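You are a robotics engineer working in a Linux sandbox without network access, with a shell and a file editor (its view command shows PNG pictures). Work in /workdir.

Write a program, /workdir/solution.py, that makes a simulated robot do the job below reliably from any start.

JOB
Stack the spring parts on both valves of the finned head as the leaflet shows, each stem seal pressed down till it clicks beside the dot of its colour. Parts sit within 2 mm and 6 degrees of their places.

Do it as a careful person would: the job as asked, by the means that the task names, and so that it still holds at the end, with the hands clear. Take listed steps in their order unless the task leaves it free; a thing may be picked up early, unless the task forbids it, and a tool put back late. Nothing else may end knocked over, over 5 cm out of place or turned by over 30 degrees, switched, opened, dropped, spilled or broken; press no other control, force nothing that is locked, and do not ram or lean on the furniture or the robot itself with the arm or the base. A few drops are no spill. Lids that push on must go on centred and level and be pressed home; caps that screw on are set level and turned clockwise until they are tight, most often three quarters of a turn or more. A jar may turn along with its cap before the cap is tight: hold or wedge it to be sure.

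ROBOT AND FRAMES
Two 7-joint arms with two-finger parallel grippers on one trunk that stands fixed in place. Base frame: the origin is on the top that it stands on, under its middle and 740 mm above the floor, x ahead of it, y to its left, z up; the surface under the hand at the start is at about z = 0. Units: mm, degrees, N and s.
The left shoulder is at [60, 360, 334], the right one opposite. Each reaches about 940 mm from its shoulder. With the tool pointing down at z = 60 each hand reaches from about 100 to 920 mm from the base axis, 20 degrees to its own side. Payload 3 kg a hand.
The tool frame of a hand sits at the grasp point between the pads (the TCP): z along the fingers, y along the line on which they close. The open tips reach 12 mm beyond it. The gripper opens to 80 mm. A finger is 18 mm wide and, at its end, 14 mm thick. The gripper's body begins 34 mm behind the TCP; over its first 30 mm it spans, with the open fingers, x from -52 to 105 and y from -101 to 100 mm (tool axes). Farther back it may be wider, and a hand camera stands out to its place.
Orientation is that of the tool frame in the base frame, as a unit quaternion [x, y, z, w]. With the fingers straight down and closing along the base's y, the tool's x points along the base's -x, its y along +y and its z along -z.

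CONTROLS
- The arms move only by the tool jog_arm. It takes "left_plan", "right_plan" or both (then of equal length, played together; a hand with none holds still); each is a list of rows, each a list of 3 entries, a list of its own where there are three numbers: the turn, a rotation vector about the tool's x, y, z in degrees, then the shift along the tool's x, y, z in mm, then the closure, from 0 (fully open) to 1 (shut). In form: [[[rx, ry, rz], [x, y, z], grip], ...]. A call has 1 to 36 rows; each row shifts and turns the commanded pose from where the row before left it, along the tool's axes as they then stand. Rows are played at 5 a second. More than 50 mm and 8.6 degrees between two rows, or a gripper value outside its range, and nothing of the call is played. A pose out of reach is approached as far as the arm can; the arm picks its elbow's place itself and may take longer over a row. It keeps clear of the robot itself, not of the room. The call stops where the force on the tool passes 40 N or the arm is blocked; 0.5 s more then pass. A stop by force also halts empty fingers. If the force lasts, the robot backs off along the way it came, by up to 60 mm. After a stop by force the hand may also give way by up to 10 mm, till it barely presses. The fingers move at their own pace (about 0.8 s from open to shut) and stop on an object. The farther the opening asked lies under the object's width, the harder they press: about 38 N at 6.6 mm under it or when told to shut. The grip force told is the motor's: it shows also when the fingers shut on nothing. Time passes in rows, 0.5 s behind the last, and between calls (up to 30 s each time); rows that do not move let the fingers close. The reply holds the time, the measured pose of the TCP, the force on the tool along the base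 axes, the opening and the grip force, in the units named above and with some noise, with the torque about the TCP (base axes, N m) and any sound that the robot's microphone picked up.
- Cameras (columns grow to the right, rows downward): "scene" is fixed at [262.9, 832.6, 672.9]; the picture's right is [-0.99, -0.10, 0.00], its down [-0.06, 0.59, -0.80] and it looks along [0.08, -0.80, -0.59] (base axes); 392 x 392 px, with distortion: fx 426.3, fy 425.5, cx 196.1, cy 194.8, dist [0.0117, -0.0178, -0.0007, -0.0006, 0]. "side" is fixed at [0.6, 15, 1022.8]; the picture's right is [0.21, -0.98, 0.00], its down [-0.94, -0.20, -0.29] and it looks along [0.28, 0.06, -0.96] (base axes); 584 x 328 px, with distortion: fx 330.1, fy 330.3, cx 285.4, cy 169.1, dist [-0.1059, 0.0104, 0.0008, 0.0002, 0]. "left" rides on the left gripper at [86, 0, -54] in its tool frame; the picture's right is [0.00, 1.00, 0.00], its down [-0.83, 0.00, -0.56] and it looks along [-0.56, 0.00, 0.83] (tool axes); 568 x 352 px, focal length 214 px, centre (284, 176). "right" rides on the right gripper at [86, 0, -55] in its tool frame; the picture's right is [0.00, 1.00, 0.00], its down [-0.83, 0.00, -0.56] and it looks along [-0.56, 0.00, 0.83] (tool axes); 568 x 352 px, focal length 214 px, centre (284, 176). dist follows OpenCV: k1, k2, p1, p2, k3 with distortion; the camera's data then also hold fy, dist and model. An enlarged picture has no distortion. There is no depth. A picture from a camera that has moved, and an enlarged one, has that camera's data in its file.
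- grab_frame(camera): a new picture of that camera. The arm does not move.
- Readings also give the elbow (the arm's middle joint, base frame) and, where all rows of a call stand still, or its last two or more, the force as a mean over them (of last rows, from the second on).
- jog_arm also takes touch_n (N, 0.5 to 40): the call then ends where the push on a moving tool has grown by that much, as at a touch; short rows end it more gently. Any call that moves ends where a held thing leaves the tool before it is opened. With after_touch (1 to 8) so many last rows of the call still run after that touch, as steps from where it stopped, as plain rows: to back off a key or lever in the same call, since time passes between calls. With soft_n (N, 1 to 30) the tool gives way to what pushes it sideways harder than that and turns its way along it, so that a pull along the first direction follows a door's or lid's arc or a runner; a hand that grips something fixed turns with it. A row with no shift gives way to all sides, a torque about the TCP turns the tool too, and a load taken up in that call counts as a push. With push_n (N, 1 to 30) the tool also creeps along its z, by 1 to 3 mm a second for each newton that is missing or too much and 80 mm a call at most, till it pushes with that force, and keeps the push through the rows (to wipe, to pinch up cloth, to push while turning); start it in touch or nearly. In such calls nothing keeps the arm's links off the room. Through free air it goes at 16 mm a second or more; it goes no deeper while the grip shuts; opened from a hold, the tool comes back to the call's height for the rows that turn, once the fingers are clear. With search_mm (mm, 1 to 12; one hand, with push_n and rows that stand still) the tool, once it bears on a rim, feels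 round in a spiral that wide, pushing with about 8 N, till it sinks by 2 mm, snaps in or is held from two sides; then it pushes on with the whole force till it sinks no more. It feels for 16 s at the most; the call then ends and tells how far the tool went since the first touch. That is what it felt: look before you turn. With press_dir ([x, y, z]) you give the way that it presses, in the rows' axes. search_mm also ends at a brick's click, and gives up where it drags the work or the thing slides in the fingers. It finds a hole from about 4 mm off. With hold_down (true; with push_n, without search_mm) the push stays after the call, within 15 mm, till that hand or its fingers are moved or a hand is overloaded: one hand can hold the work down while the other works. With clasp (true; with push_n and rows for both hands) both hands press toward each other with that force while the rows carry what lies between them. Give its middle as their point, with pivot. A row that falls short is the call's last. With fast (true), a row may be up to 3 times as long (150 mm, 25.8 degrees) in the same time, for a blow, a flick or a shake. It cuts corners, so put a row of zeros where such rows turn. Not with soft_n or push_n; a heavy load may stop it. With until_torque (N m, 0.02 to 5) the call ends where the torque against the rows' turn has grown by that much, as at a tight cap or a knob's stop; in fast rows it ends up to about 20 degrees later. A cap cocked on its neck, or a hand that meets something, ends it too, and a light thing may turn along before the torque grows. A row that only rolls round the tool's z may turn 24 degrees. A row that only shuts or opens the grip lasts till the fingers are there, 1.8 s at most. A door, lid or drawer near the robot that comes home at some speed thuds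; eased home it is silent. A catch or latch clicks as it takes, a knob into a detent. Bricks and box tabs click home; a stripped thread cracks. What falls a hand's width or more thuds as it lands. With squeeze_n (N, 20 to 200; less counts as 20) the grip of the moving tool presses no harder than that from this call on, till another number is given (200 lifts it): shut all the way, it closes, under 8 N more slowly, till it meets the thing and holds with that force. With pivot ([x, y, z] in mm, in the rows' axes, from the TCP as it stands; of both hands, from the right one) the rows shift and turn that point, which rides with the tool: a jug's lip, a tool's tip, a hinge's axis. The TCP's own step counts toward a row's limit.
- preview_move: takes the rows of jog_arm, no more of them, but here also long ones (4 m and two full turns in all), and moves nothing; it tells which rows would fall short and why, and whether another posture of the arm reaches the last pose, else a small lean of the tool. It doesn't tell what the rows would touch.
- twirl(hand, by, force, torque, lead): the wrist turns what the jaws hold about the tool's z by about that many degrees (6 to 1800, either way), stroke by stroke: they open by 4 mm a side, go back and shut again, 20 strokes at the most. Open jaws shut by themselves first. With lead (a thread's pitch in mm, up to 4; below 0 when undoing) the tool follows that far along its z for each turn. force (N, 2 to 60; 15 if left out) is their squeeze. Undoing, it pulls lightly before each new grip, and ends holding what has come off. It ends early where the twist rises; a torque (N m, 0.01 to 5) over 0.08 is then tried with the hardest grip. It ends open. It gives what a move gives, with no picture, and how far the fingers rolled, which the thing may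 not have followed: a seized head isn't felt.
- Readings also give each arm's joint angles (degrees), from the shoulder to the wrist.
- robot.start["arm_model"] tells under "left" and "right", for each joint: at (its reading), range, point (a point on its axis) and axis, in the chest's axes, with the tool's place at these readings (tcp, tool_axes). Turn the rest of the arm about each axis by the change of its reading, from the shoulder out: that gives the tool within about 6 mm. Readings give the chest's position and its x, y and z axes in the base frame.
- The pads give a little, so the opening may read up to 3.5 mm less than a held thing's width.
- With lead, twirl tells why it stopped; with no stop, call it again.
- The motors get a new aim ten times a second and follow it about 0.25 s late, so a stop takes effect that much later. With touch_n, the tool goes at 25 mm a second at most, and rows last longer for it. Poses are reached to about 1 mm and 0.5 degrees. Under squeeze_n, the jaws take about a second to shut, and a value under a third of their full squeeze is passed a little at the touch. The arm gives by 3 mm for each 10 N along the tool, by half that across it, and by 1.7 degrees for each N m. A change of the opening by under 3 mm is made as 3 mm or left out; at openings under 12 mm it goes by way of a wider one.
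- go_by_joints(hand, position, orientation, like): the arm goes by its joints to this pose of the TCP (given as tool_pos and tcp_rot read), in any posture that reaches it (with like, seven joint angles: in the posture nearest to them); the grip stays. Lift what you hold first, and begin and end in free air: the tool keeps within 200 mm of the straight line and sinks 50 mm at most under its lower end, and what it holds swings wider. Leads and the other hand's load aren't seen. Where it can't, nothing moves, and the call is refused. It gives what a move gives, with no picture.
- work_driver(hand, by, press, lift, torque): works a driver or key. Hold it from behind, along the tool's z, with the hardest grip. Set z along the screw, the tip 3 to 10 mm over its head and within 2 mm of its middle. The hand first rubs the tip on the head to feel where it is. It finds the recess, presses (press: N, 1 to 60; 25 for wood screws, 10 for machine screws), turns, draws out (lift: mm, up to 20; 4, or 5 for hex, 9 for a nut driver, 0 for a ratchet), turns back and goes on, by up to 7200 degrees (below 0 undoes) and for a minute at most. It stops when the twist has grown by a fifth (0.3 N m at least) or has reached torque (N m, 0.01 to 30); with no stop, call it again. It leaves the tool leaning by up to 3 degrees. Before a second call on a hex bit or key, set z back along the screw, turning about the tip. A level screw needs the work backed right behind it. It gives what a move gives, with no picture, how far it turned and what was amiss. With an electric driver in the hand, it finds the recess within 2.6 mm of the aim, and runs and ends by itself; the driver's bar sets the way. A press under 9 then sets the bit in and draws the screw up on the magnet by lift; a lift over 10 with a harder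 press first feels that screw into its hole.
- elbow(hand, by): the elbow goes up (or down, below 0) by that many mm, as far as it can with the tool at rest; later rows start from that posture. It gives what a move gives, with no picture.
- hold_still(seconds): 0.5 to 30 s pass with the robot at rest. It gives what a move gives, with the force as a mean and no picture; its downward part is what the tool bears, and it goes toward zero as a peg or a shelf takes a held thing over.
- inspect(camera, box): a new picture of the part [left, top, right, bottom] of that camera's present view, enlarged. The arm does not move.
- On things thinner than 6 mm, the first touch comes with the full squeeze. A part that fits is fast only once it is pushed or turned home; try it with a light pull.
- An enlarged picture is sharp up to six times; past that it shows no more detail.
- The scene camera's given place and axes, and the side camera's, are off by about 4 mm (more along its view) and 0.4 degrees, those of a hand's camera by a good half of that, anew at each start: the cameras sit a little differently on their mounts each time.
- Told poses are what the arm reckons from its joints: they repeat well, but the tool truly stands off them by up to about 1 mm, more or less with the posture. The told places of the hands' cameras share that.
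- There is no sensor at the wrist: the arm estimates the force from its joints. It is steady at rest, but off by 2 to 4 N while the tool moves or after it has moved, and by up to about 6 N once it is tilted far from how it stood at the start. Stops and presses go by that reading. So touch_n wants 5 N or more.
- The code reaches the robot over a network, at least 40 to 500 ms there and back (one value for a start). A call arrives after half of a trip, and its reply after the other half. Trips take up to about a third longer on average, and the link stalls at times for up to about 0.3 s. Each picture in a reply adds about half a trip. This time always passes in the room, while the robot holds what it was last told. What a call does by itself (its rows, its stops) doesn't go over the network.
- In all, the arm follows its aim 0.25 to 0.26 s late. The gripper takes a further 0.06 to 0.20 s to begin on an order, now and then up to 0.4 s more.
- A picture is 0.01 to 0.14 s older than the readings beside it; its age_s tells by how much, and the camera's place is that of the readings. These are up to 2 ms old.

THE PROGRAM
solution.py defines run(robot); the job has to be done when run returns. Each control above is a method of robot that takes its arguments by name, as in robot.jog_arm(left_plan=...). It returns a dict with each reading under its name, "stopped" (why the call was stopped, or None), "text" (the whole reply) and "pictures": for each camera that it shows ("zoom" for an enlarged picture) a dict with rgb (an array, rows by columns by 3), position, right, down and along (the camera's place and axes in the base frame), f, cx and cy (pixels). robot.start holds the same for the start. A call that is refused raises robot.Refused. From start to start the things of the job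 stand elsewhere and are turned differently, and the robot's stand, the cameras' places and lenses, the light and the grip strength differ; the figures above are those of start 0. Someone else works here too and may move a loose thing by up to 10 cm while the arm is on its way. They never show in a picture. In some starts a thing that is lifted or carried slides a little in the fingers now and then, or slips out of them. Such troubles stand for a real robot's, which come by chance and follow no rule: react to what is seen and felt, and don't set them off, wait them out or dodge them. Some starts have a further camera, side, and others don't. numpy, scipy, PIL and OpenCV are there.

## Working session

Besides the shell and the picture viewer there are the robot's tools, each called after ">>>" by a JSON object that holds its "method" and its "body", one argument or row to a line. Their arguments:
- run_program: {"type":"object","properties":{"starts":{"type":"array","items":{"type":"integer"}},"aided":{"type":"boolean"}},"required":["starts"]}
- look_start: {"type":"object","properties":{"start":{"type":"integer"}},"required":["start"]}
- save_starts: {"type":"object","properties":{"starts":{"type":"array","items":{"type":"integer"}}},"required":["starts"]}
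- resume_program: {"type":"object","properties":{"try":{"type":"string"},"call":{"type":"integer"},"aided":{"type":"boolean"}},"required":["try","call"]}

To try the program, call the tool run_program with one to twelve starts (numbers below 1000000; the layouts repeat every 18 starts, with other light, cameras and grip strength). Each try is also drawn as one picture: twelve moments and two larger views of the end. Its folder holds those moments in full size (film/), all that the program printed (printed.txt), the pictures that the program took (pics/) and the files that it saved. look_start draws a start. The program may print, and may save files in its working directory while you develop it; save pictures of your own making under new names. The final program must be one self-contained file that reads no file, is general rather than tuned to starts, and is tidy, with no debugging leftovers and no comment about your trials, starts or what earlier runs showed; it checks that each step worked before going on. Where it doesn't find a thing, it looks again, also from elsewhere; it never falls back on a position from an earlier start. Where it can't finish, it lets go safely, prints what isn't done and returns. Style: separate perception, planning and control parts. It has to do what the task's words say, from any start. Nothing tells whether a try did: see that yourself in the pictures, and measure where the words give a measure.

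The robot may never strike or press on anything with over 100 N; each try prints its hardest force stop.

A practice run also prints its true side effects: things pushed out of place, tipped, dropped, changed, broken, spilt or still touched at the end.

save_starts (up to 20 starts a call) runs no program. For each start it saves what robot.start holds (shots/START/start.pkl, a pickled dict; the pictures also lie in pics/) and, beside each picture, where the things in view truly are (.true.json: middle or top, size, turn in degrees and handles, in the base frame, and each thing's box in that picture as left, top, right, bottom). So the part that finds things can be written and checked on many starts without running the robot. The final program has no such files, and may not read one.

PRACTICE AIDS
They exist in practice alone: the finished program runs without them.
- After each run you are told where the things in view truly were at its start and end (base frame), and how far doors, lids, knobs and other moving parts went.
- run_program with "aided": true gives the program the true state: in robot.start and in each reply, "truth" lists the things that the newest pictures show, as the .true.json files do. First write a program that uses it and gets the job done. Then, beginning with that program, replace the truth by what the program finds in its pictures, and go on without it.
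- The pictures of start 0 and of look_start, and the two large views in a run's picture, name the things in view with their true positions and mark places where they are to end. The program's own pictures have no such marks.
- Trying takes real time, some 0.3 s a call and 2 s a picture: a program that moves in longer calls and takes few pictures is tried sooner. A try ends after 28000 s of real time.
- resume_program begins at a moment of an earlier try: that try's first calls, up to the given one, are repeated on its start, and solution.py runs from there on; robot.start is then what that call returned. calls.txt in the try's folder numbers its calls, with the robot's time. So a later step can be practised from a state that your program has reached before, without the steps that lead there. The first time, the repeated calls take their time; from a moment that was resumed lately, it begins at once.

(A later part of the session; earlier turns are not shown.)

View /workdir/v/m_scene0.png

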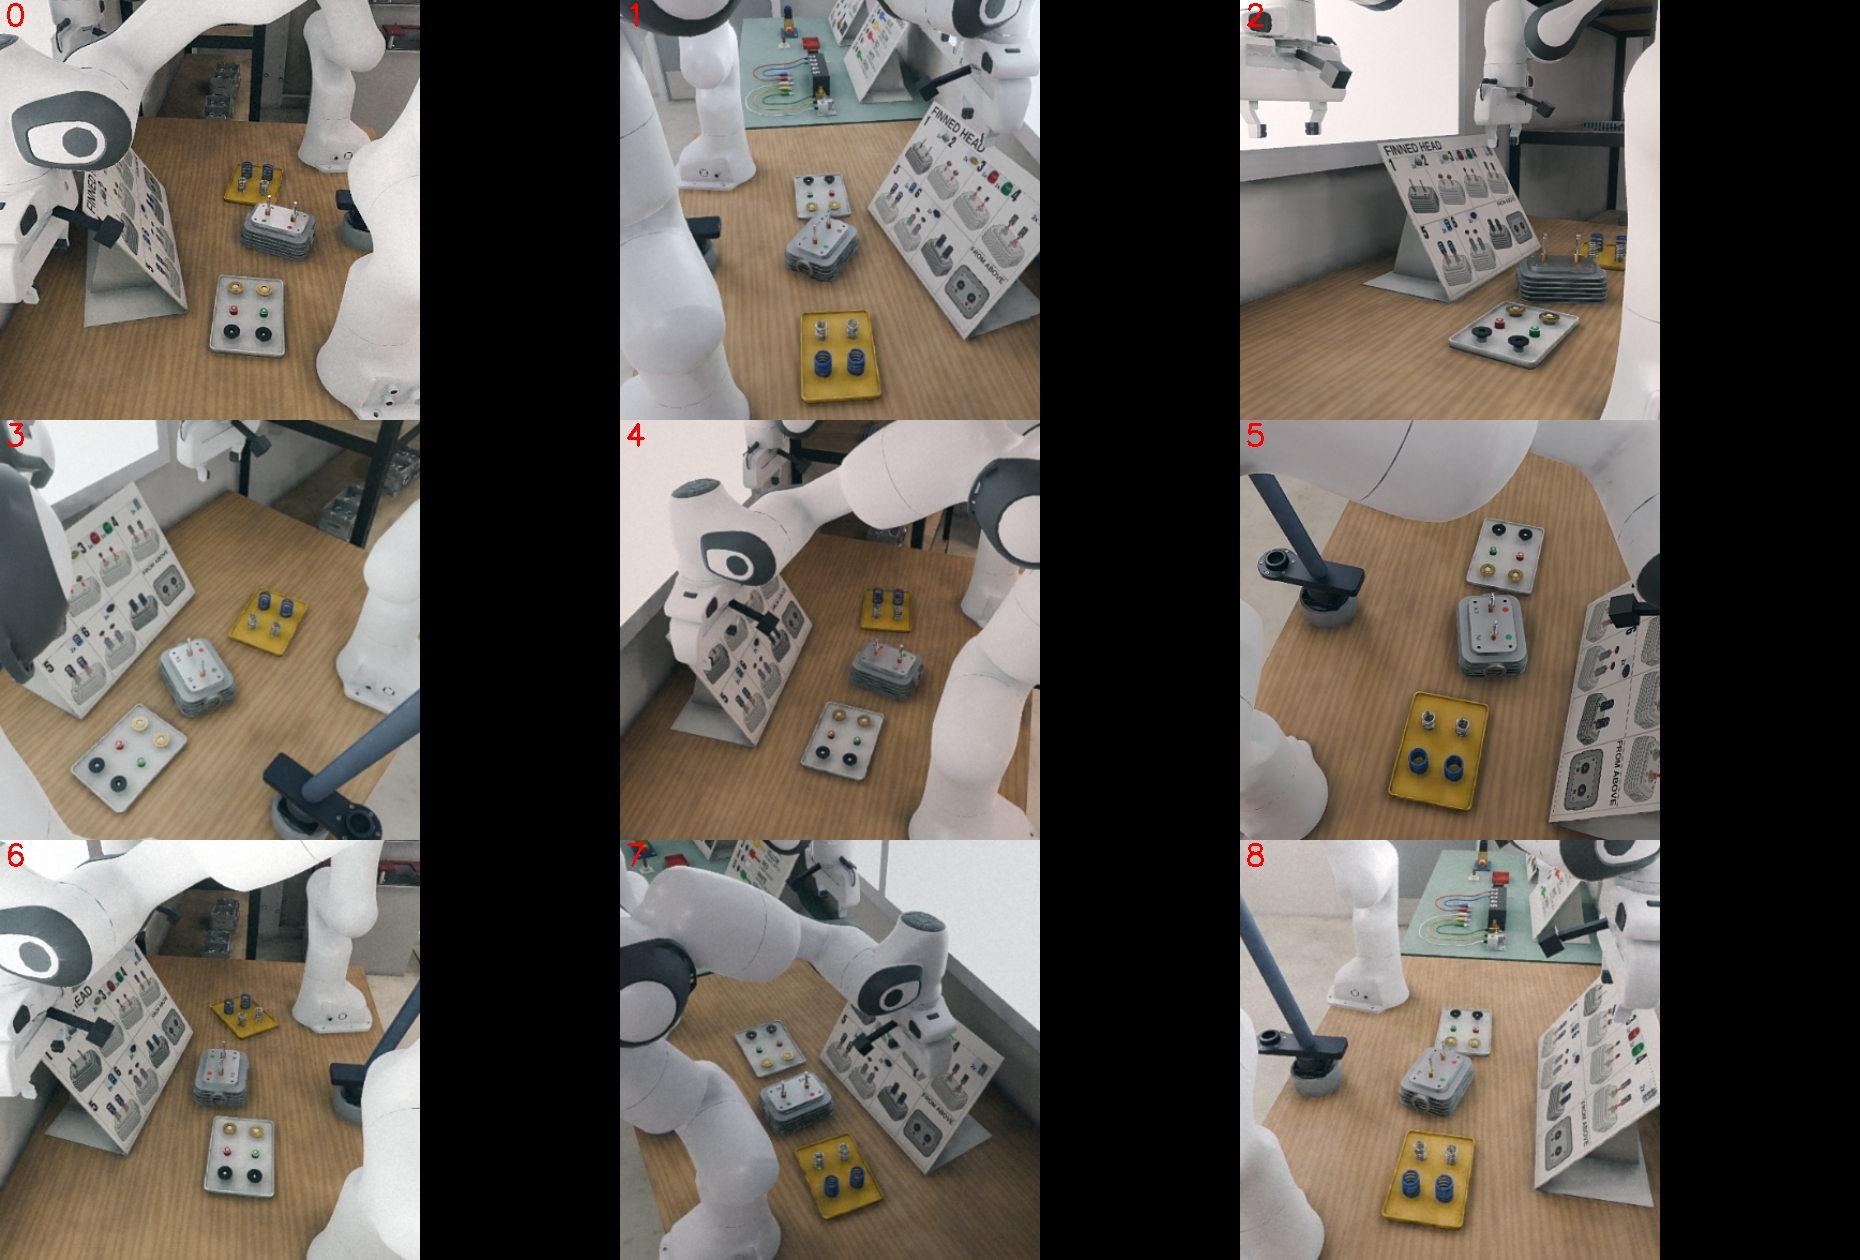

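View /workdir/v/m_side0.png

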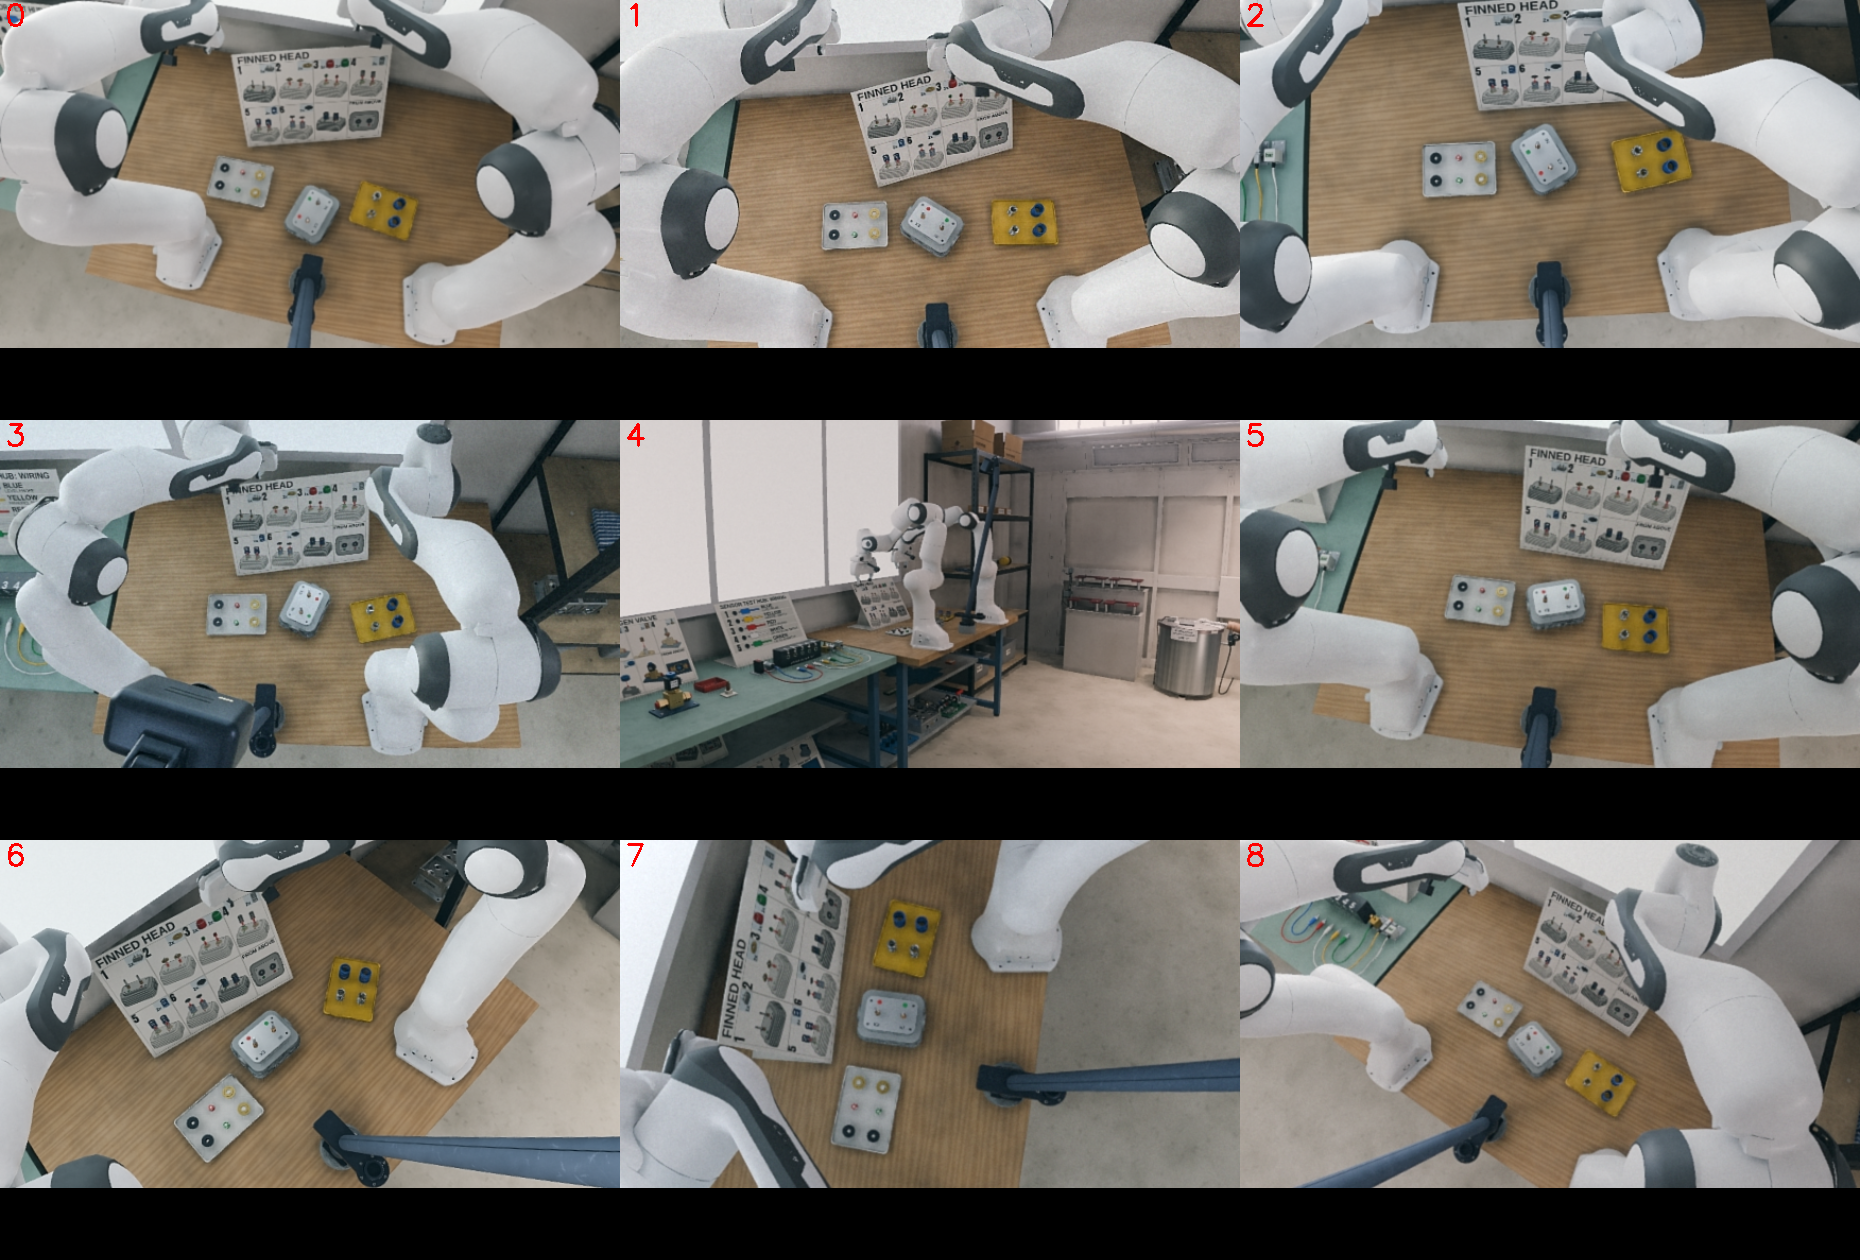

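View /workdir/v/m_side1.png

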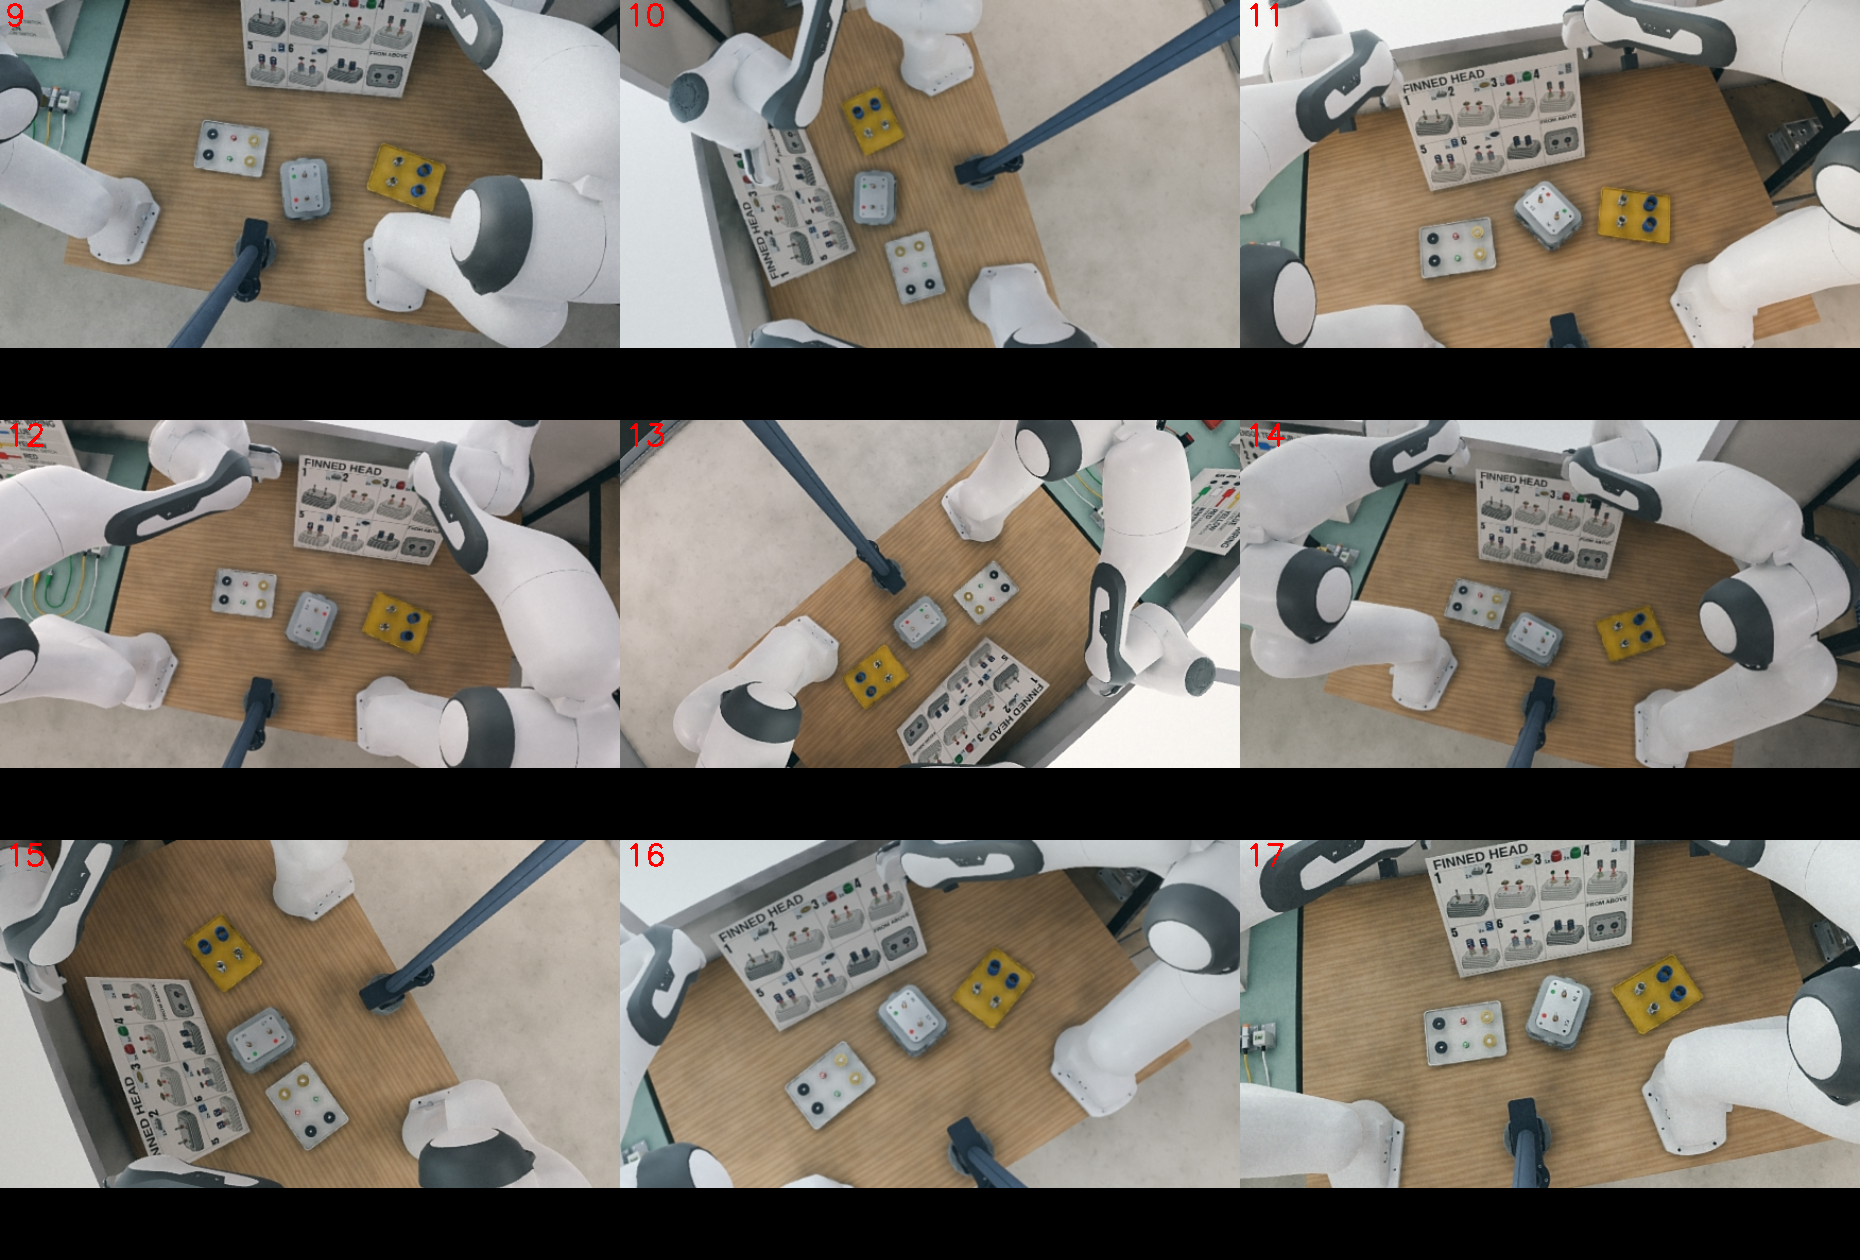

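```bash
cd /workdir; cat > solution.py <<'E'
import numpy as np
def run(robot):
    print(robot.start.get('truth'))
    r=robot.inspect(camera='side', box=[210,35,380,145]); print(r['text']); print({k:(v.shape if k=='rgb' else v) for k,v in r['pictures']['zoom'].items()})
    r=robot.inspect(camera='side', box=[215,45,300,100])
    r=robot.inspect(camera='side', box=[290,45,375,100])
    r=robot.inspect(camera='side', box=[215,90,300,145])
    r=robot.inspect(camera='side', box=[290,90,375,145])
    r=robot.inspect(camera='scene', box=[220,175,300,250]); print({k:(v.shape if k=='rgb' else v) for k,v in r['pictures']['zoom'].items()})
    r=robot.inspect(camera='scene', box=[190,250,275,335])
    r=robot.inspect(camera='scene', box=[205,140,275,195])
E
```

```text
(no output)
```

>>> {"method": "run_program", "body": {
  "starts": [0],
  "aided": true
}}

```text
start 0: the program ran to its end; ended at 2 s after 8 calls; force stops 0; side effects: none; picture: runs/002_start0/film.png
truly, at the start (base frame, mm): finned head middle [193.0, 26.0, 54.0], turned 162.0 degrees; spring seat middle [222.0, 205.0, 16.0], turned -90.0 degrees; inner spring middle [229.0, -141.0, 23.0], turned -98.0 degrees; outer spring middle [220.0, -210.0, 25.0], turned -98.0 degrees; spring retainer middle [222.0, 315.0, 16.0], turned -90.0 degrees; spring seat middle [278.0, 205.0, 16.0], turned -90.0 degrees; inner spring middle [285.0, -149.0, 23.0], turned -98.0 degrees; outer spring middle [275.0, -218.0, 25.0], turned -98.0 degrees; spring retainer middle [278.0, 315.0, 16.0], turned -90.0 degrees; green stem seal middle [222.0, 260.0, 11.0], turned -90.0 degrees; red stem seal middle [278.0, 260.0, 11.0], turned -90.0 degrees; spring leaflet middle [516.0, 94.0, 133.0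], turned -73.0 degrees; seal tray middle [250.0, 260.0, 9.0], turned -90.0 degrees
truly, at the end (base frame, mm): finned head middle [193.0, 26.0, 54.0], turned 162.0 degrees; spring seat middle [222.0, 205.0, 16.0], turned -90.0 degrees; inner spring middle [229.0, -141.0, 23.0], turned -98.0 degrees; outer spring middle [220.0, -210.0, 25.0], turned -98.0 degrees; spring retainer middle [222.0, 315.0, 16.0], turned -90.0 degrees; spring seat middle [278.0, 205.0, 16.0], turned -90.0 degrees; inner spring middle [285.0, -149.0, 23.0], turned -98.0 degrees; outer spring middle [275.0, -218.0, 25.0], turned -98.0 degrees; spring retainer middle [278.0, 315.0, 16.0], turned -90.0 degrees; green stem seal middle [222.0, 260.0, 11.0], turned -90.0 degrees; red stem seal middle [278.0, 260.0, 11.0], turned -90.0 degrees; spring leaflet middle [516.0, 94.0, 133.0], turned -73.0 degrees; seal tray middle [250.0, 260.0, 9.0], turned -90.0 degrees
[{'name': 'finned head', 'centre': [193.0, 26.0, 54.0], 'size': [150.0, 120.0, 107.0], 'yaw': 162.0, 'tilt': 0, 'foot_top_z': [0.0, 107.0]}, {'name': 'spring seat', 'centre': [222.0, 205.0, 16.0], 'size': [31.0, 31.0, 5.0], 'yaw': -90.0, 'tilt': 0, 'foot_top_z': [13.0, 18.0]}, {'name': 'inner spring', 'centre': [229.0, -141.0, 23.0], 'size': [22.0, 22.0, 35.0], 'yaw': -98.0, 'tilt': 0, 'foot_top_z': [5.0, 40.0]}, {'name': 'outer spring', 'centre': [220.0, -210.0, 25.0], 'size': [30.0, 30.0, 40.0], 'yaw': -98.0, 'tilt': 0, 'foot_top_z': [5.0, 45.0]}, {'name': 'spring retainer', 'centre': [222.0, 315.0, 16.0], 'size': [29.0, 29.0, 9.0], 'yaw': -90.0, 'tilt': 0, 'foot_top_z': [11.0, 20.0]}, {'name': 'spring seat', 'centre': [278.0, 205.0, 16.0], 'size': [31.0, 31.0, 5.0], 'yaw': -90.0, 'tilt': 0, 'foot_top_z': [13.0, 18.0]}, {'name':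 'inner spring', 'centre': [285.0, -149.0, 23.0], 'size': [22.0, 22.0, 35.0], 'yaw': -98.0, 'tilt': 0, 'foot_top_z': [5.0, 40.0]}, {'name': 'outer spring', 'centre': [275.0, -218.0, 25.0], 'size': [30.0, 30.0, 40.0], 'yaw': -98.0, 'tilt': 0, 'foot_top_z': [5.0, 45.0]}, {'name': 'spring retainer', 'centre': [278.0, 315.0, 16.0], 'size': [29.0, 29.0, 9.0], 'yaw': -90.0, 'tilt': 0, 'foot_top_z': [11.0, 20.0]}, {'name': 'green stem seal', 'centre': [222.0, 260.0, 11.0], 'size': [15.0, 15.0, 12.0], 'yaw': -90.0, 'tilt': 0, 'foot_top_z': [5.0, 17.0]}, {'name': 'red stem seal', 'centre': [278.0, 260.0, 11.0], 'size': [15.0, 15.0, 12.0], 'yaw': -90.0, 'tilt': 0, 'foot_top_z': [5.0, 17.0]}, {'name': 'spring leaflet', 'centre': [516.0, 94.0, 133.0], 'size': [420.0, 193.0, 265.0], 'yaw': -73.0, 'tilt': 0, 'foot_top_z': [0.0, 265.0]}, {'name': 'seal tray', 'centre': [250.0, 260.0, 9.0], 'size': [180.0, 130.0, 18.0], 'yaw': -90.0, 'tilt': 0, 'foot_top_z': [0.0, 18.0]}]
2.88 times; it has an f, cx and cy of its own
{'position': array([6.0000e-01, 1.5000e+01, 1.0228e+03]), 'right': array([ 0.2105, -0.9776,  0.    ]), 'down': array([-0.9369, -0.2017, -0.2856]), 'along': array([ 0.2792,  0.0601, -0.9583]), 'f': 949.7, 'cx': 263.2, 'cy': 396.6, 'age_s': 0.099, 'rgb': (327, 584, 3)}
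{'position': array([262.9, 832.6, 672.9]), 'right': array([-0.9945, -0.1044,  0.    ]), 'down': array([-0.0621,  0.5913, -0.804 ]), 'along': array([ 0.084 , -0.7996, -0.5946]), 'f': 2090.0, 'cx': -117.2, 'cy': 108.8, 'age_s': 0.098, 'rgb': (392, 392, 3)}
```

```bash
cd /workdir; ls -R runs/002_start0; cat runs/002_start0/calls.txt; cat > mont.py <<'E'
import sys,cv2,numpy as np
def mont(files,out,cols=2,k=1.0,label=True):
    ims=[cv2.imread(f) if isinstance(f,str) else f for f in files]
    ims=[cv2.resize(i,None,fx=k,fy=k,interpolation=cv2.INTER_CUBIC if k>1 else cv2.INTER_AREA) for i in ims]
    H=max(i.shape[0] for i in ims);W=max(i.shape[1] for i in ims)
    rows=(len(ims)+cols-1)//cols
    c=np.zeros((rows*H,cols*W,3),np.uint8)
    for n,i in enumerate(ims):
        r,q=divmod(n,cols); c[r*H:r*H+i.shape[0],q*W:q*W+i.shape[1]]=i
        if label and isinstance(files[n],str): cv2.putText(c,files[n].split('/')[-1][:-4],(q*W+3,r*H+14),0,0.5,(0,0,255),1)
    cv2.imwrite(out,c)
if __name__=='__main__':
    mont(sys.argv[4:],sys.argv[1],int(sys.argv[2]),float(sys.argv[3]))
E
python3 mont.py v/a.png 3 1 runs/002_start0/pics/*zoom*.png
```

```text
runs/002_start0:
calls.txt
film
film.png
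pics
printed.txt
solution.py

runs/002_start0/film:
00_0s.png
01_0s.png
02_0s.png
03_0s.png
04_0s.png
05_0s.png
06_2s.png
07_2s.png
08_2s.png
09_2s.png
10_2s.png
11_2s.png

runs/002_start0/pics:
000_left.json
000_left.png
000_right.json
000_right.png
000_scene.json
000_scene.png
000_side.json
000_side.png
001_zoom.json
001_zoom.png
002_zoom.json
002_zoom.png
003_zoom.json
003_zoom.png
004_zoom.json
004_zoom.png
005_zoom.json
005_zoom.png
006_zoom.json
006_zoom.png
007_zoom.json
007_zoom.png
008_zoom.json
008_zoom.png
1 0.1 s inspect
2 0.3 s inspect
3 0.5 s inspect
4 0.7 s inspect
5 0.8 s inspect
6 1.0 s inspect
7 1.2 s inspect
8 1.4 s inspect
```

View /workdir/v/a.png

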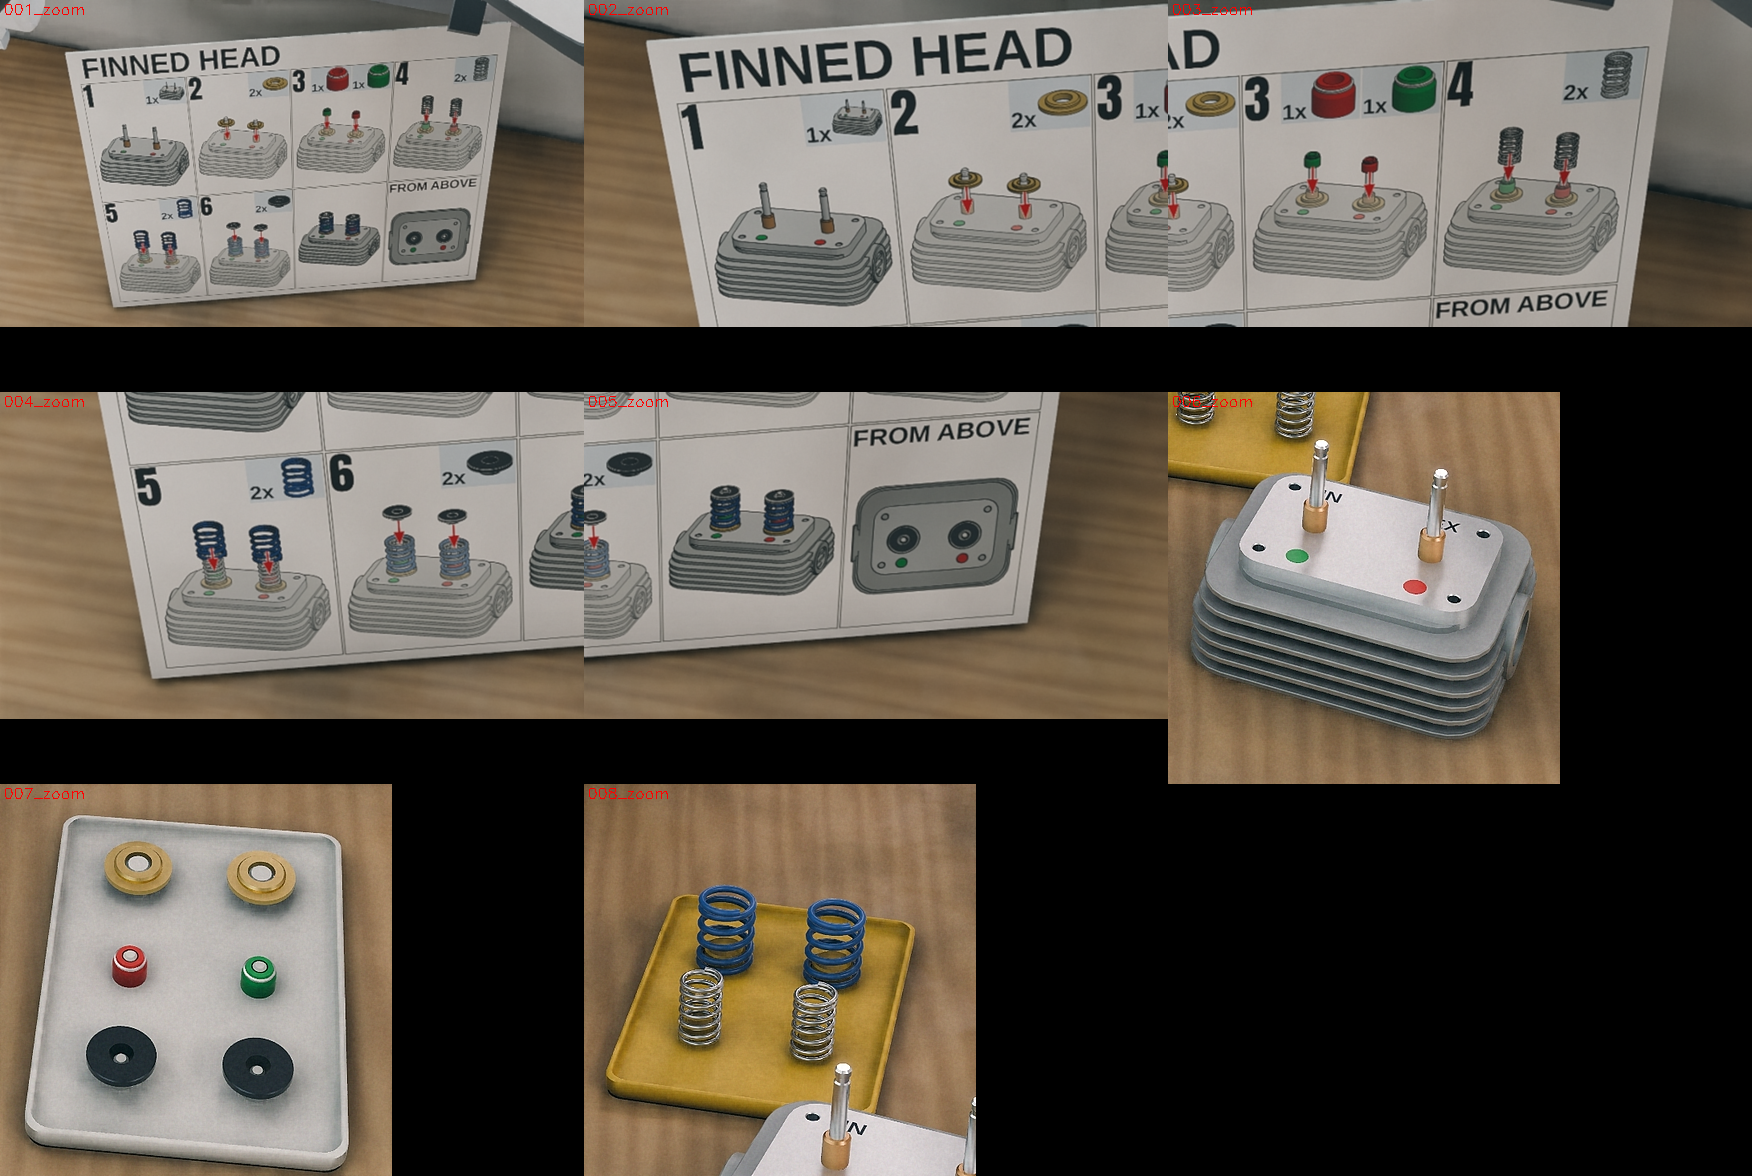

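```bash
cd /workdir; cat > lib0.py <<'E'
import numpy as np, pickle
from scipy.spatial.transform import Rotation as Rot
def down(yaw):
    return Rot.from_euler('z',yaw,degrees=True)*Rot.from_quat([0,1,0,0])
class A:
    def __init__(s,robot):
        s.robot=robot; s.r=robot.start; s.grip={'left':0.,'right':0.}
    def pose(s,h):
        return np.array(s.r[h+'_tool_pos'],float),Rot.from_quat(s.r[h+'_tcp_rot'])
    def rows(s,h,p,R,step=45,rstep=8,p0=None,R0=None,grip=None):
        if p0 is None: p0,R0=s.pose(h)
        p=np.array(p,float)
        rv=(R0.inv()*R).as_rotvec(degrees=True)
        n=int(max(1,np.ceil(np.linalg.norm(p-p0)/step),np.ceil(np.linalg.norm(rv)/rstep)))
        out=[];Rc=R0
        for i in range(n):
            out.append([list(rv/n),list(Rc.inv().apply((p-p0)/n)),s.grip[h] if grip is None else grip])
            Rc=Rc*Rot.from_rotvec(rv/n,degrees=True)
        return out
    def jog(s,h,rows,**k):
        s.r=s.robot.jog_arm(**{h+'_plan':rows},**k); return s.r
    def go(s,h,p,R,step=45,**k):
        s.jog(h,s.rows(h,p,R,step),**k)
        q,Q=s.pose(h)
        print(h,'go',np.round(p,1),'err',np.round(q-p,1),np.round((Q*R.inv()).as_rotvec(degrees=True),2),s.r['stopped'],s.r[h+'_contact_force'],s.r[h+'_joint angles'])
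        return s.r
def proj(pic,P):
    d=np.array(P,float)-pic['position']
    z=d@pic['along']
    return np.array([pic['cx']+pic['f']*(d@pic['right'])/z,pic['cy']+pic['f']*(d@pic['down'])/z])
def zoom(robot,h,pic,P,k=6):
    u,v=proj(pic,P); w,hh=568/k/2,352/k/2
    u=np.clip(u,w,568-w); v=np.clip(v,hh,352-hh)
    return robot.inspect(camera=h,box=[u-w,v-hh,u+w,v+hh])
E
cat lib0.py > solution.py; cat >> solution.py <<'E'
def run(robot):
    a=A(robot)
    r=a.go('left',[300,200,260],down(0)); print(r['text']); print(list(r), list(r['pictures']))
    for p,y in (([222,315,25],0),([222,315,25],90),([222,315,25],-90),([278,315,25],0),([222,260,25],0),([222,205,25],0),([222,205,25],-45),([212,-381,35],-90),([193,26,75],0)):
        rows=a.rows('left',p,down(y),step=1000,rstep=180)
        try:
            r=robot.preview_move(left_plan=rows); print(p,y,r['text'],list(r))
        except robot.Refused as e: print('ref',e)
    r=a.go('left',[250,205,110],down(-30))
    pic=robot.grab_frame(camera='left')['pictures']['left']
    for P in ([222,205,16],[278,205,16],[222,260,11],[278,260,11]):
        z=zoom(robot,'left',pic,P,4)
    print(z['text'],list(z))
    robot.inspect(camera='left',box=[140,220,240,300])
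    r=a.go('left',[250,205,160],down(-30))
    r=a.go('left',[193,26,160],down(-90))
    pic=robot.grab_frame(camera='left')['pictures']['left']
    z=zoom(robot,'left',pic,[193,26,70],2)
    z=zoom(robot,'left',pic,[193,26,80],4)
    a.grip['left']=1.
    r=a.jog('left',[[[0,0,0],[0,0,0],1.]]); print(r['text'])
    robot.inspect(camera='left',box=[220,220,350,352])
    robot.grab_frame(camera='scene')
E
```

```text
(no output)
```

>>> {"method": "run_program", "body": {
  "starts": [0]
}}

```text
start 0: the program ran to its end; ended at 12 s after 25 calls; force stops 0; side effects: none; picture: runs/003_start0/film.png
truly, at the start (base frame, mm): finned head middle [193.0, 26.0, 54.0], turned 162.0 degrees; spring seat middle [222.0, 205.0, 16.0], turned -90.0 degrees; inner spring middle [229.0, -141.0, 23.0], turned -98.0 degrees; outer spring middle [220.0, -210.0, 25.0], turned -98.0 degrees; spring retainer middle [222.0, 315.0, 16.0], turned -90.0 degrees; spring seat middle [278.0, 205.0, 16.0], turned -90.0 degrees; inner spring middle [285.0, -149.0, 23.0], turned -98.0 degrees; outer spring middle [275.0, -218.0, 25.0], turned -98.0 degrees; spring retainer middle [278.0, 315.0, 16.0], turned -90.0 degrees; green stem seal middle [222.0, 260.0, 11.0], turned -90.0 degrees; red stem seal middle [278.0, 260.0, 11.0], turned -90.0 degrees; spring leaflet middle [516.0, 94.0, 133.0], turned -73.0 degrees; seal tray middle [250.0, 260.0, 9.0], turned -90.0 degrees
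truly, at the end (base frame, mm): finned head middle [193.0, 26.0, 54.0], turned 162.0 degrees; spring seat middle [222.0, 205.0, 16.0], turned -90.0 degrees; inner spring middle [229.0, -141.0, 23.0], turned -98.0 degrees; outer spring middle [220.0, -210.0, 25.0], turned -98.0 degrees; spring retainer middle [222.0, 315.0, 16.0], turned -90.0 degrees; spring seat middle [278.0, 205.0, 16.0], turned -90.0 degrees; inner spring middle [285.0, -149.0, 23.0], turned -98.0 degrees; outer spring middle [275.0, -218.0, 25.0], turned -98.0 degrees; spring retainer middle [278.0, 315.0, 16.0], turned -90.0 degrees; green stem seal middle [222.0, 260.0, 11.0], turned -90.0 degrees; red stem seal middle [278.0, 260.0, 11.0], turned -90.0 degrees; seal tray middle [250.0, 260.0, 9.0], turned -90.0 degrees; spring tray middle [252.0, -180.0, 8.0], turned -98.0 degrees; spring leaflet middle [516.0, 94.0, 133.0], turned -73.0 degrees
t: row 1 (row 1: joint 2, 4 at its end (1 is at the shoulder); short by 159.0 mm and 0.0 degrees; no clear posture reaches the last pose from here; it does with the tool turned by [0.0, 15.0, 0.0] degrees about the base axes) ['stopped', 'text', 'left hand would fall short', 'pictures']
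[222, 205, 25] 0 left hand would fall short: row 1 (row 1: joint 2, 4 at its end (1 is at the shoulder); short by 124.0 mm and 0.0 degrees; another posture of the arm reaches the last pose) ['stopped', 'text', 'left hand would fall short', 'pictures']
[222, 205, 25] -45 left hand would fall short: row 1 (row 1: joint 2, 4 at its end (1 is at the shoulder); short by 124.0 mm and 23.0 degrees; another posture of the arm reaches the last pose) ['stopped', 'text', 'left hand would fall short', 'pictures']
[212, -381, 35] -90 left hand would fall short: row 1 (row 1: the arm would meet the robot's body; short by 146.0 mm and 21.0 degrees; no clear posture reaches the last pose from here) ['stopped', 'text', 'left hand would fall short', 'pictures']
[193, 26, 75] 0 every row is in reach ['stopped', 'text', 'every row is in reach', 'pictures']
left go [250 205 110] err [11.8 -3.5 30.3] [0.01 0.47 5.76] None [0.2, -0.5, -0.1] [-18.4, -98.5, 88.5, 173.9, 89.3, 99.0, -36.5]
4.00 times; it has an f, cx and cy of its own ['stopped', 'text', '4.00 times; it has an f, cx and cy of its own', 'pictures']
left go [250 205 160] err [ 10.5  -3.8 -16.4] [0.04 0.58 4.82] None [-0.5, 0.4, 0.3] [-18.2, -98.6, 87.5, 173.9, 88.3, 99.3, -37.4]
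left go [193  26 160] err [14.2 37.7 -4. ] [ 0.08 -0.08 13.97] None [0.0, -1.2, -0.8] [-7.4, -81.6, 83.6, 160.9, 81.0, 84.1, -64.3]
time: 11.9
left_tool_pos: [207.5, 63.3, 155.9]
left_tcp_rot: [0.616, 0.788, 0.001, 0.0]
left_contact_force: [-0.3, -0.8, -0.5]
left_mean force: [-0.31, -0.8, -0.37]
left_ft_torque: [0.2, 0.05, -0.08]
left_grip_width: 0.0
left_gripper_force: 29.0
left_joint angles: [-7.5, -81.6, 83.6, 160.8, 81.1, 84.1, -64.3]
left_elbow: [-237.8, 238.0, 390.0]
right_tool_pos: [607.8, -38.8, 334.1]
right_tcp_rot: [0.001, 1.0, 0.0, 0.0]
right_contact_force: [-0.5, 0.5, 0.2]
right_mean force: [-0.51, 0.5, 0.14]
right_ft_torque: [0.02, -0.01, 0.03]
right_grip_width: 79.9
right_gripper_force: 0.1
right_joint angles: [26.7, 15.1, 4.1, 98.3, -1.2, 66.6, 31.2]
right_elbow: [202.2, -281.9, 617.9]
left joints allow a turn about the tool's z of: [190.0, -10.0]
chest position: [-0.1, 0.0, 333.9]
chest axes: [[1.0, 0.0, 0.0], [0.0, 1.0, 0.0], [0.0, 0.0, 1.0]]
```

```bash
cd /workdir; head -c 3500 runs/003_start0/printed.txt; ls runs/003_start0/pics | grep png | tr '\n' ' '; cat runs/003_start0/calls.txt | tr '\n' ';'
```

```text
left go [300 200 260] err [-0.6  1.1 -0.3] [ 0.23 -0.34  0.  ] None [0.3, -0.9, -0.7] [14.2, -47.3, 21.8, 168.8, 18.5, 57.7, 19.3]
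time: 2.2
left_tool_pos: [299.4, 201.1, 259.7]
left_tcp_rot: [0.0, 1.0, 0.002, 0.003]
left_contact_force: [0.3, -0.9, -0.7]
left_ft_torque: [0.05, 0.09, 0.04]
left_grip_width: 79.9
left_gripper_force: 0.0
left_joint angles: [14.2, -47.3, 21.8, 168.8, 18.5, 57.7, 19.3]
left_elbow: [-122.1, 374.9, 605.0]
right_tool_pos: [607.8, -38.7, 334.0]
right_tcp_rot: [0.001, 1.0, 0.0, 0.0]
right_contact_force: [0.1, 0.0, -0.1]
right_ft_torque: [0.0, 0.06, -0.01]
right_grip_width: 79.9
right_gripper_force: 0.0
right_joint angles: [26.7, 15.1, 4.1, 98.3, -1.2, 66.6, 31.2]
right_elbow: [202.2, -281.9, 617.9]
left joints allow a turn about the tool's z of: [290.0, -130.0]
chest position: [-0.1, 0.0, 333.9]
chest axes: [[1.0, 0.0, 0.0], [0.0, 1.0, 0.0], [0.0, 0.0, 1.0]]
['stopped', 'text', 'time', 'left_tool_pos', 'left_tcp_rot', 'left_contact_force', 'left_ft_torque', 'left_grip_width', 'left_gripper_force', 'left_joint angles', 'left_elbow', 'right_tool_pos', 'right_tcp_rot', 'right_contact_force', 'right_ft_torque', 'right_grip_width', 'right_gripper_force', 'right_joint angles', 'right_elbow', "left joints allow a turn about the tool's z of", 'chest position', 'chest axes', 'pictures'] []
[222, 315, 25] 0 left hand would fall short: row 1 (row 1: joint 2, 4 at its end (1 is at the shoulder); short by 186.0 mm and 0.0 degrees; no clear posture reaches the last pose from here; it does with the tool turned by [0.0, 30.0, 0.0] degrees about the base axes) ['stopped', 'text', 'left hand would fall short', 'pictures']
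[222, 315, 25] 90 left hand would fall short: row 1 (row 1: joint 2, 4 at its end (1 is at the shoulder); short by 185.0 mm and 61.0 degrees; no clear posture reaches the last pose from here) ['stopped', 'text', 'left hand would fall short', 'pictures']
[222, 315, 25] -90 left hand would fall short: row 1 (row 1: joint 2, 4 at its end (1 is at the shoulder); short by 186.0 mm and 61.0 degrees; no clear posture reaches the last pose from here) ['stopped', 'text', 'left hand would fall short', 'pictures']
[278, 315, 25] 0 left hand would fall short: row 1 (row 1: joint 2, 4 at its end (1 is at the shoulder); short by 143.0 mm and 0.0 degrees; another posture of the arm reaches the last pose) ['stopped', 'text', 'left hand would fall short', 'pictures']
[222, 260, 25] 0 left hand would fall short: row 1 (row 1: joint 2, 4 at its end (1 is at the shoulder); short by 159.0 mm and 0.0 degrees; no clear posture reaches the last pose from here; it does with the tool turned by [0.0, 15.0, 0.0] degrees about the base axes) ['stopped', 'text', 'left hand would fall short', 'pictures']
[222, 205, 25] 0 left hand would fall short: row 1 (row 1: joint 2, 4 at its end (1 is at the shoulder); short by 124.0 mm and 0.0 degrees; another posture of the arm reaches the last pose) ['stopped', 'text', 'left hand would fall short', 'pictures']
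[222, 205, 25] -45 left hand would fall short: row 1 (row 1: joint 2, 4 at its end (1 is at the shoulder); short by 124.0 mm and 23.0 degrees; another posture of the arm reaches the last pose) ['stopped', 'text', 'left hand would fall short', 'pictures']
[212, -381, 35] -90 left hand would fall short: row 1 (row 1: the arm would meet the robot's body; short by 146.0 mm and 21.0 degrees; no clear posture reaches the last pose from here) ['stopped', 'text', 'left hand would fall short', 'pictures']
000_left.png 000_right.png 000_scene.png 000_side.png 013_left.png 014_zoom.png 015_zoom.png 016_zoom.png 017_zoom.png 018_zoom.png 021_left.png 022_zoom.png 023_zoom.png 026_zoom.png 027_scene.png 1 2.2 s jog_arm;2 2.3 s preview_move;3 2.5 s preview_move;4 2.6 s preview_move;5 2.7 s preview_move;6 2.8 s preview_move;7 3.0 s preview_move;8 3.2 s preview_move;9 3.4 s preview_move;10 3.5 s preview_move;11 5.7 s jog_arm;12 5.8 s grab_frame;13 6.0 s inspect;14 6.2 s inspect;15 6.4 s inspect;16 6.6 s inspect;17 6.8 s inspect;18 7.7 s jog_arm;19 9.9 s jog_arm;20 10.0 s grab_frame;21 10.2 s inspect;22 10.4 s inspect;23 11.9 s jog_arm;24 12.0 s inspect;25 12.2 s grab_frame;
```

View /workdir/runs/003_start0/film.png

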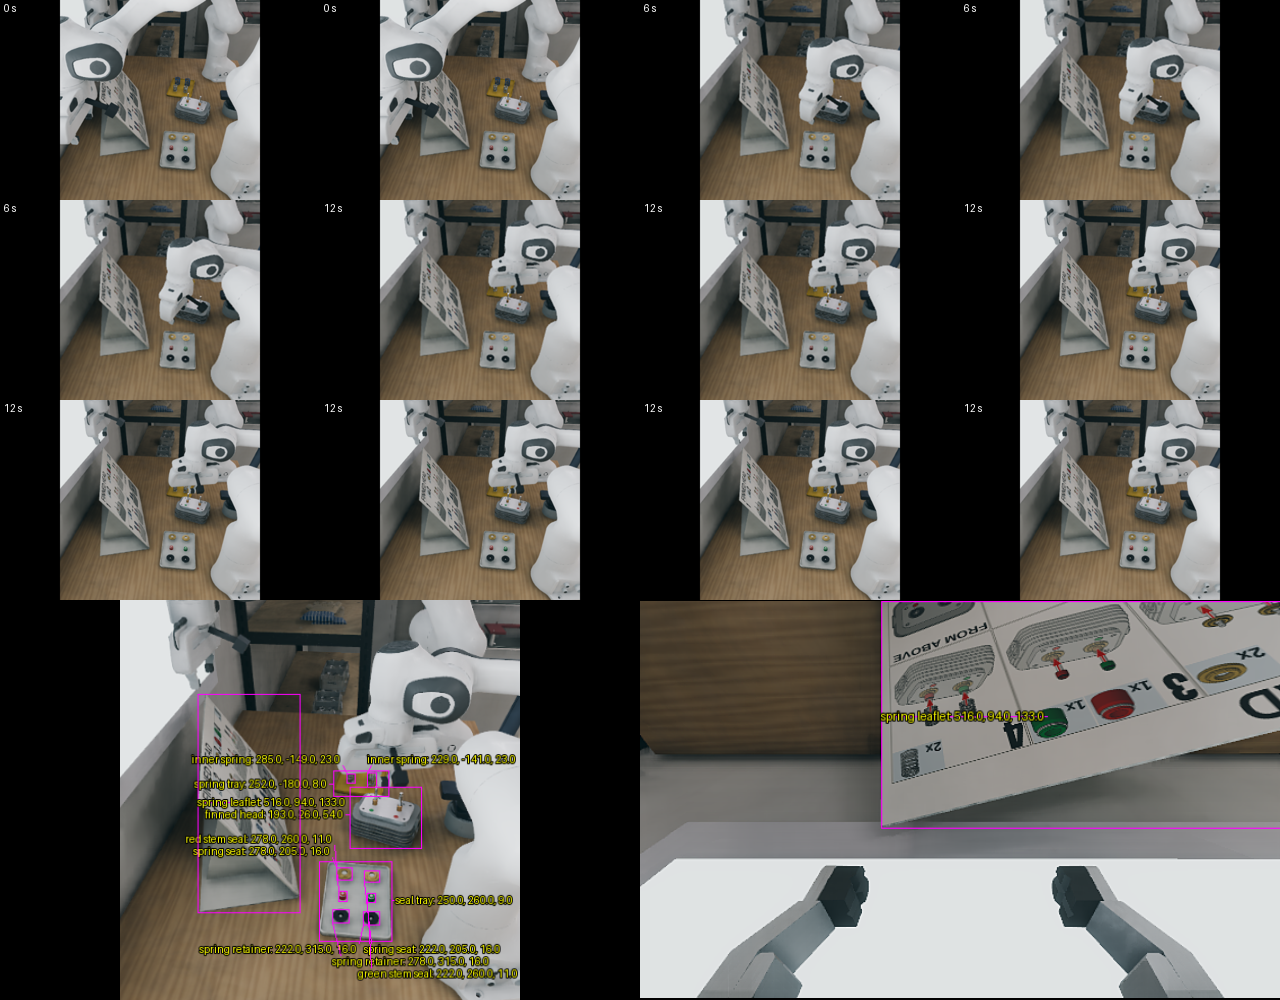

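```bash
cd /workdir; P=runs/003_start0/pics; python3 mont.py v/a.png 3 1 $P/013_left.png $P/014_zoom.png $P/015_zoom.png $P/017_zoom.png $P/018_zoom.png $P/021_left.png $P/022_zoom.png $P/023_zoom.png $P/026_zoom.png
```

```text
(no output)
```

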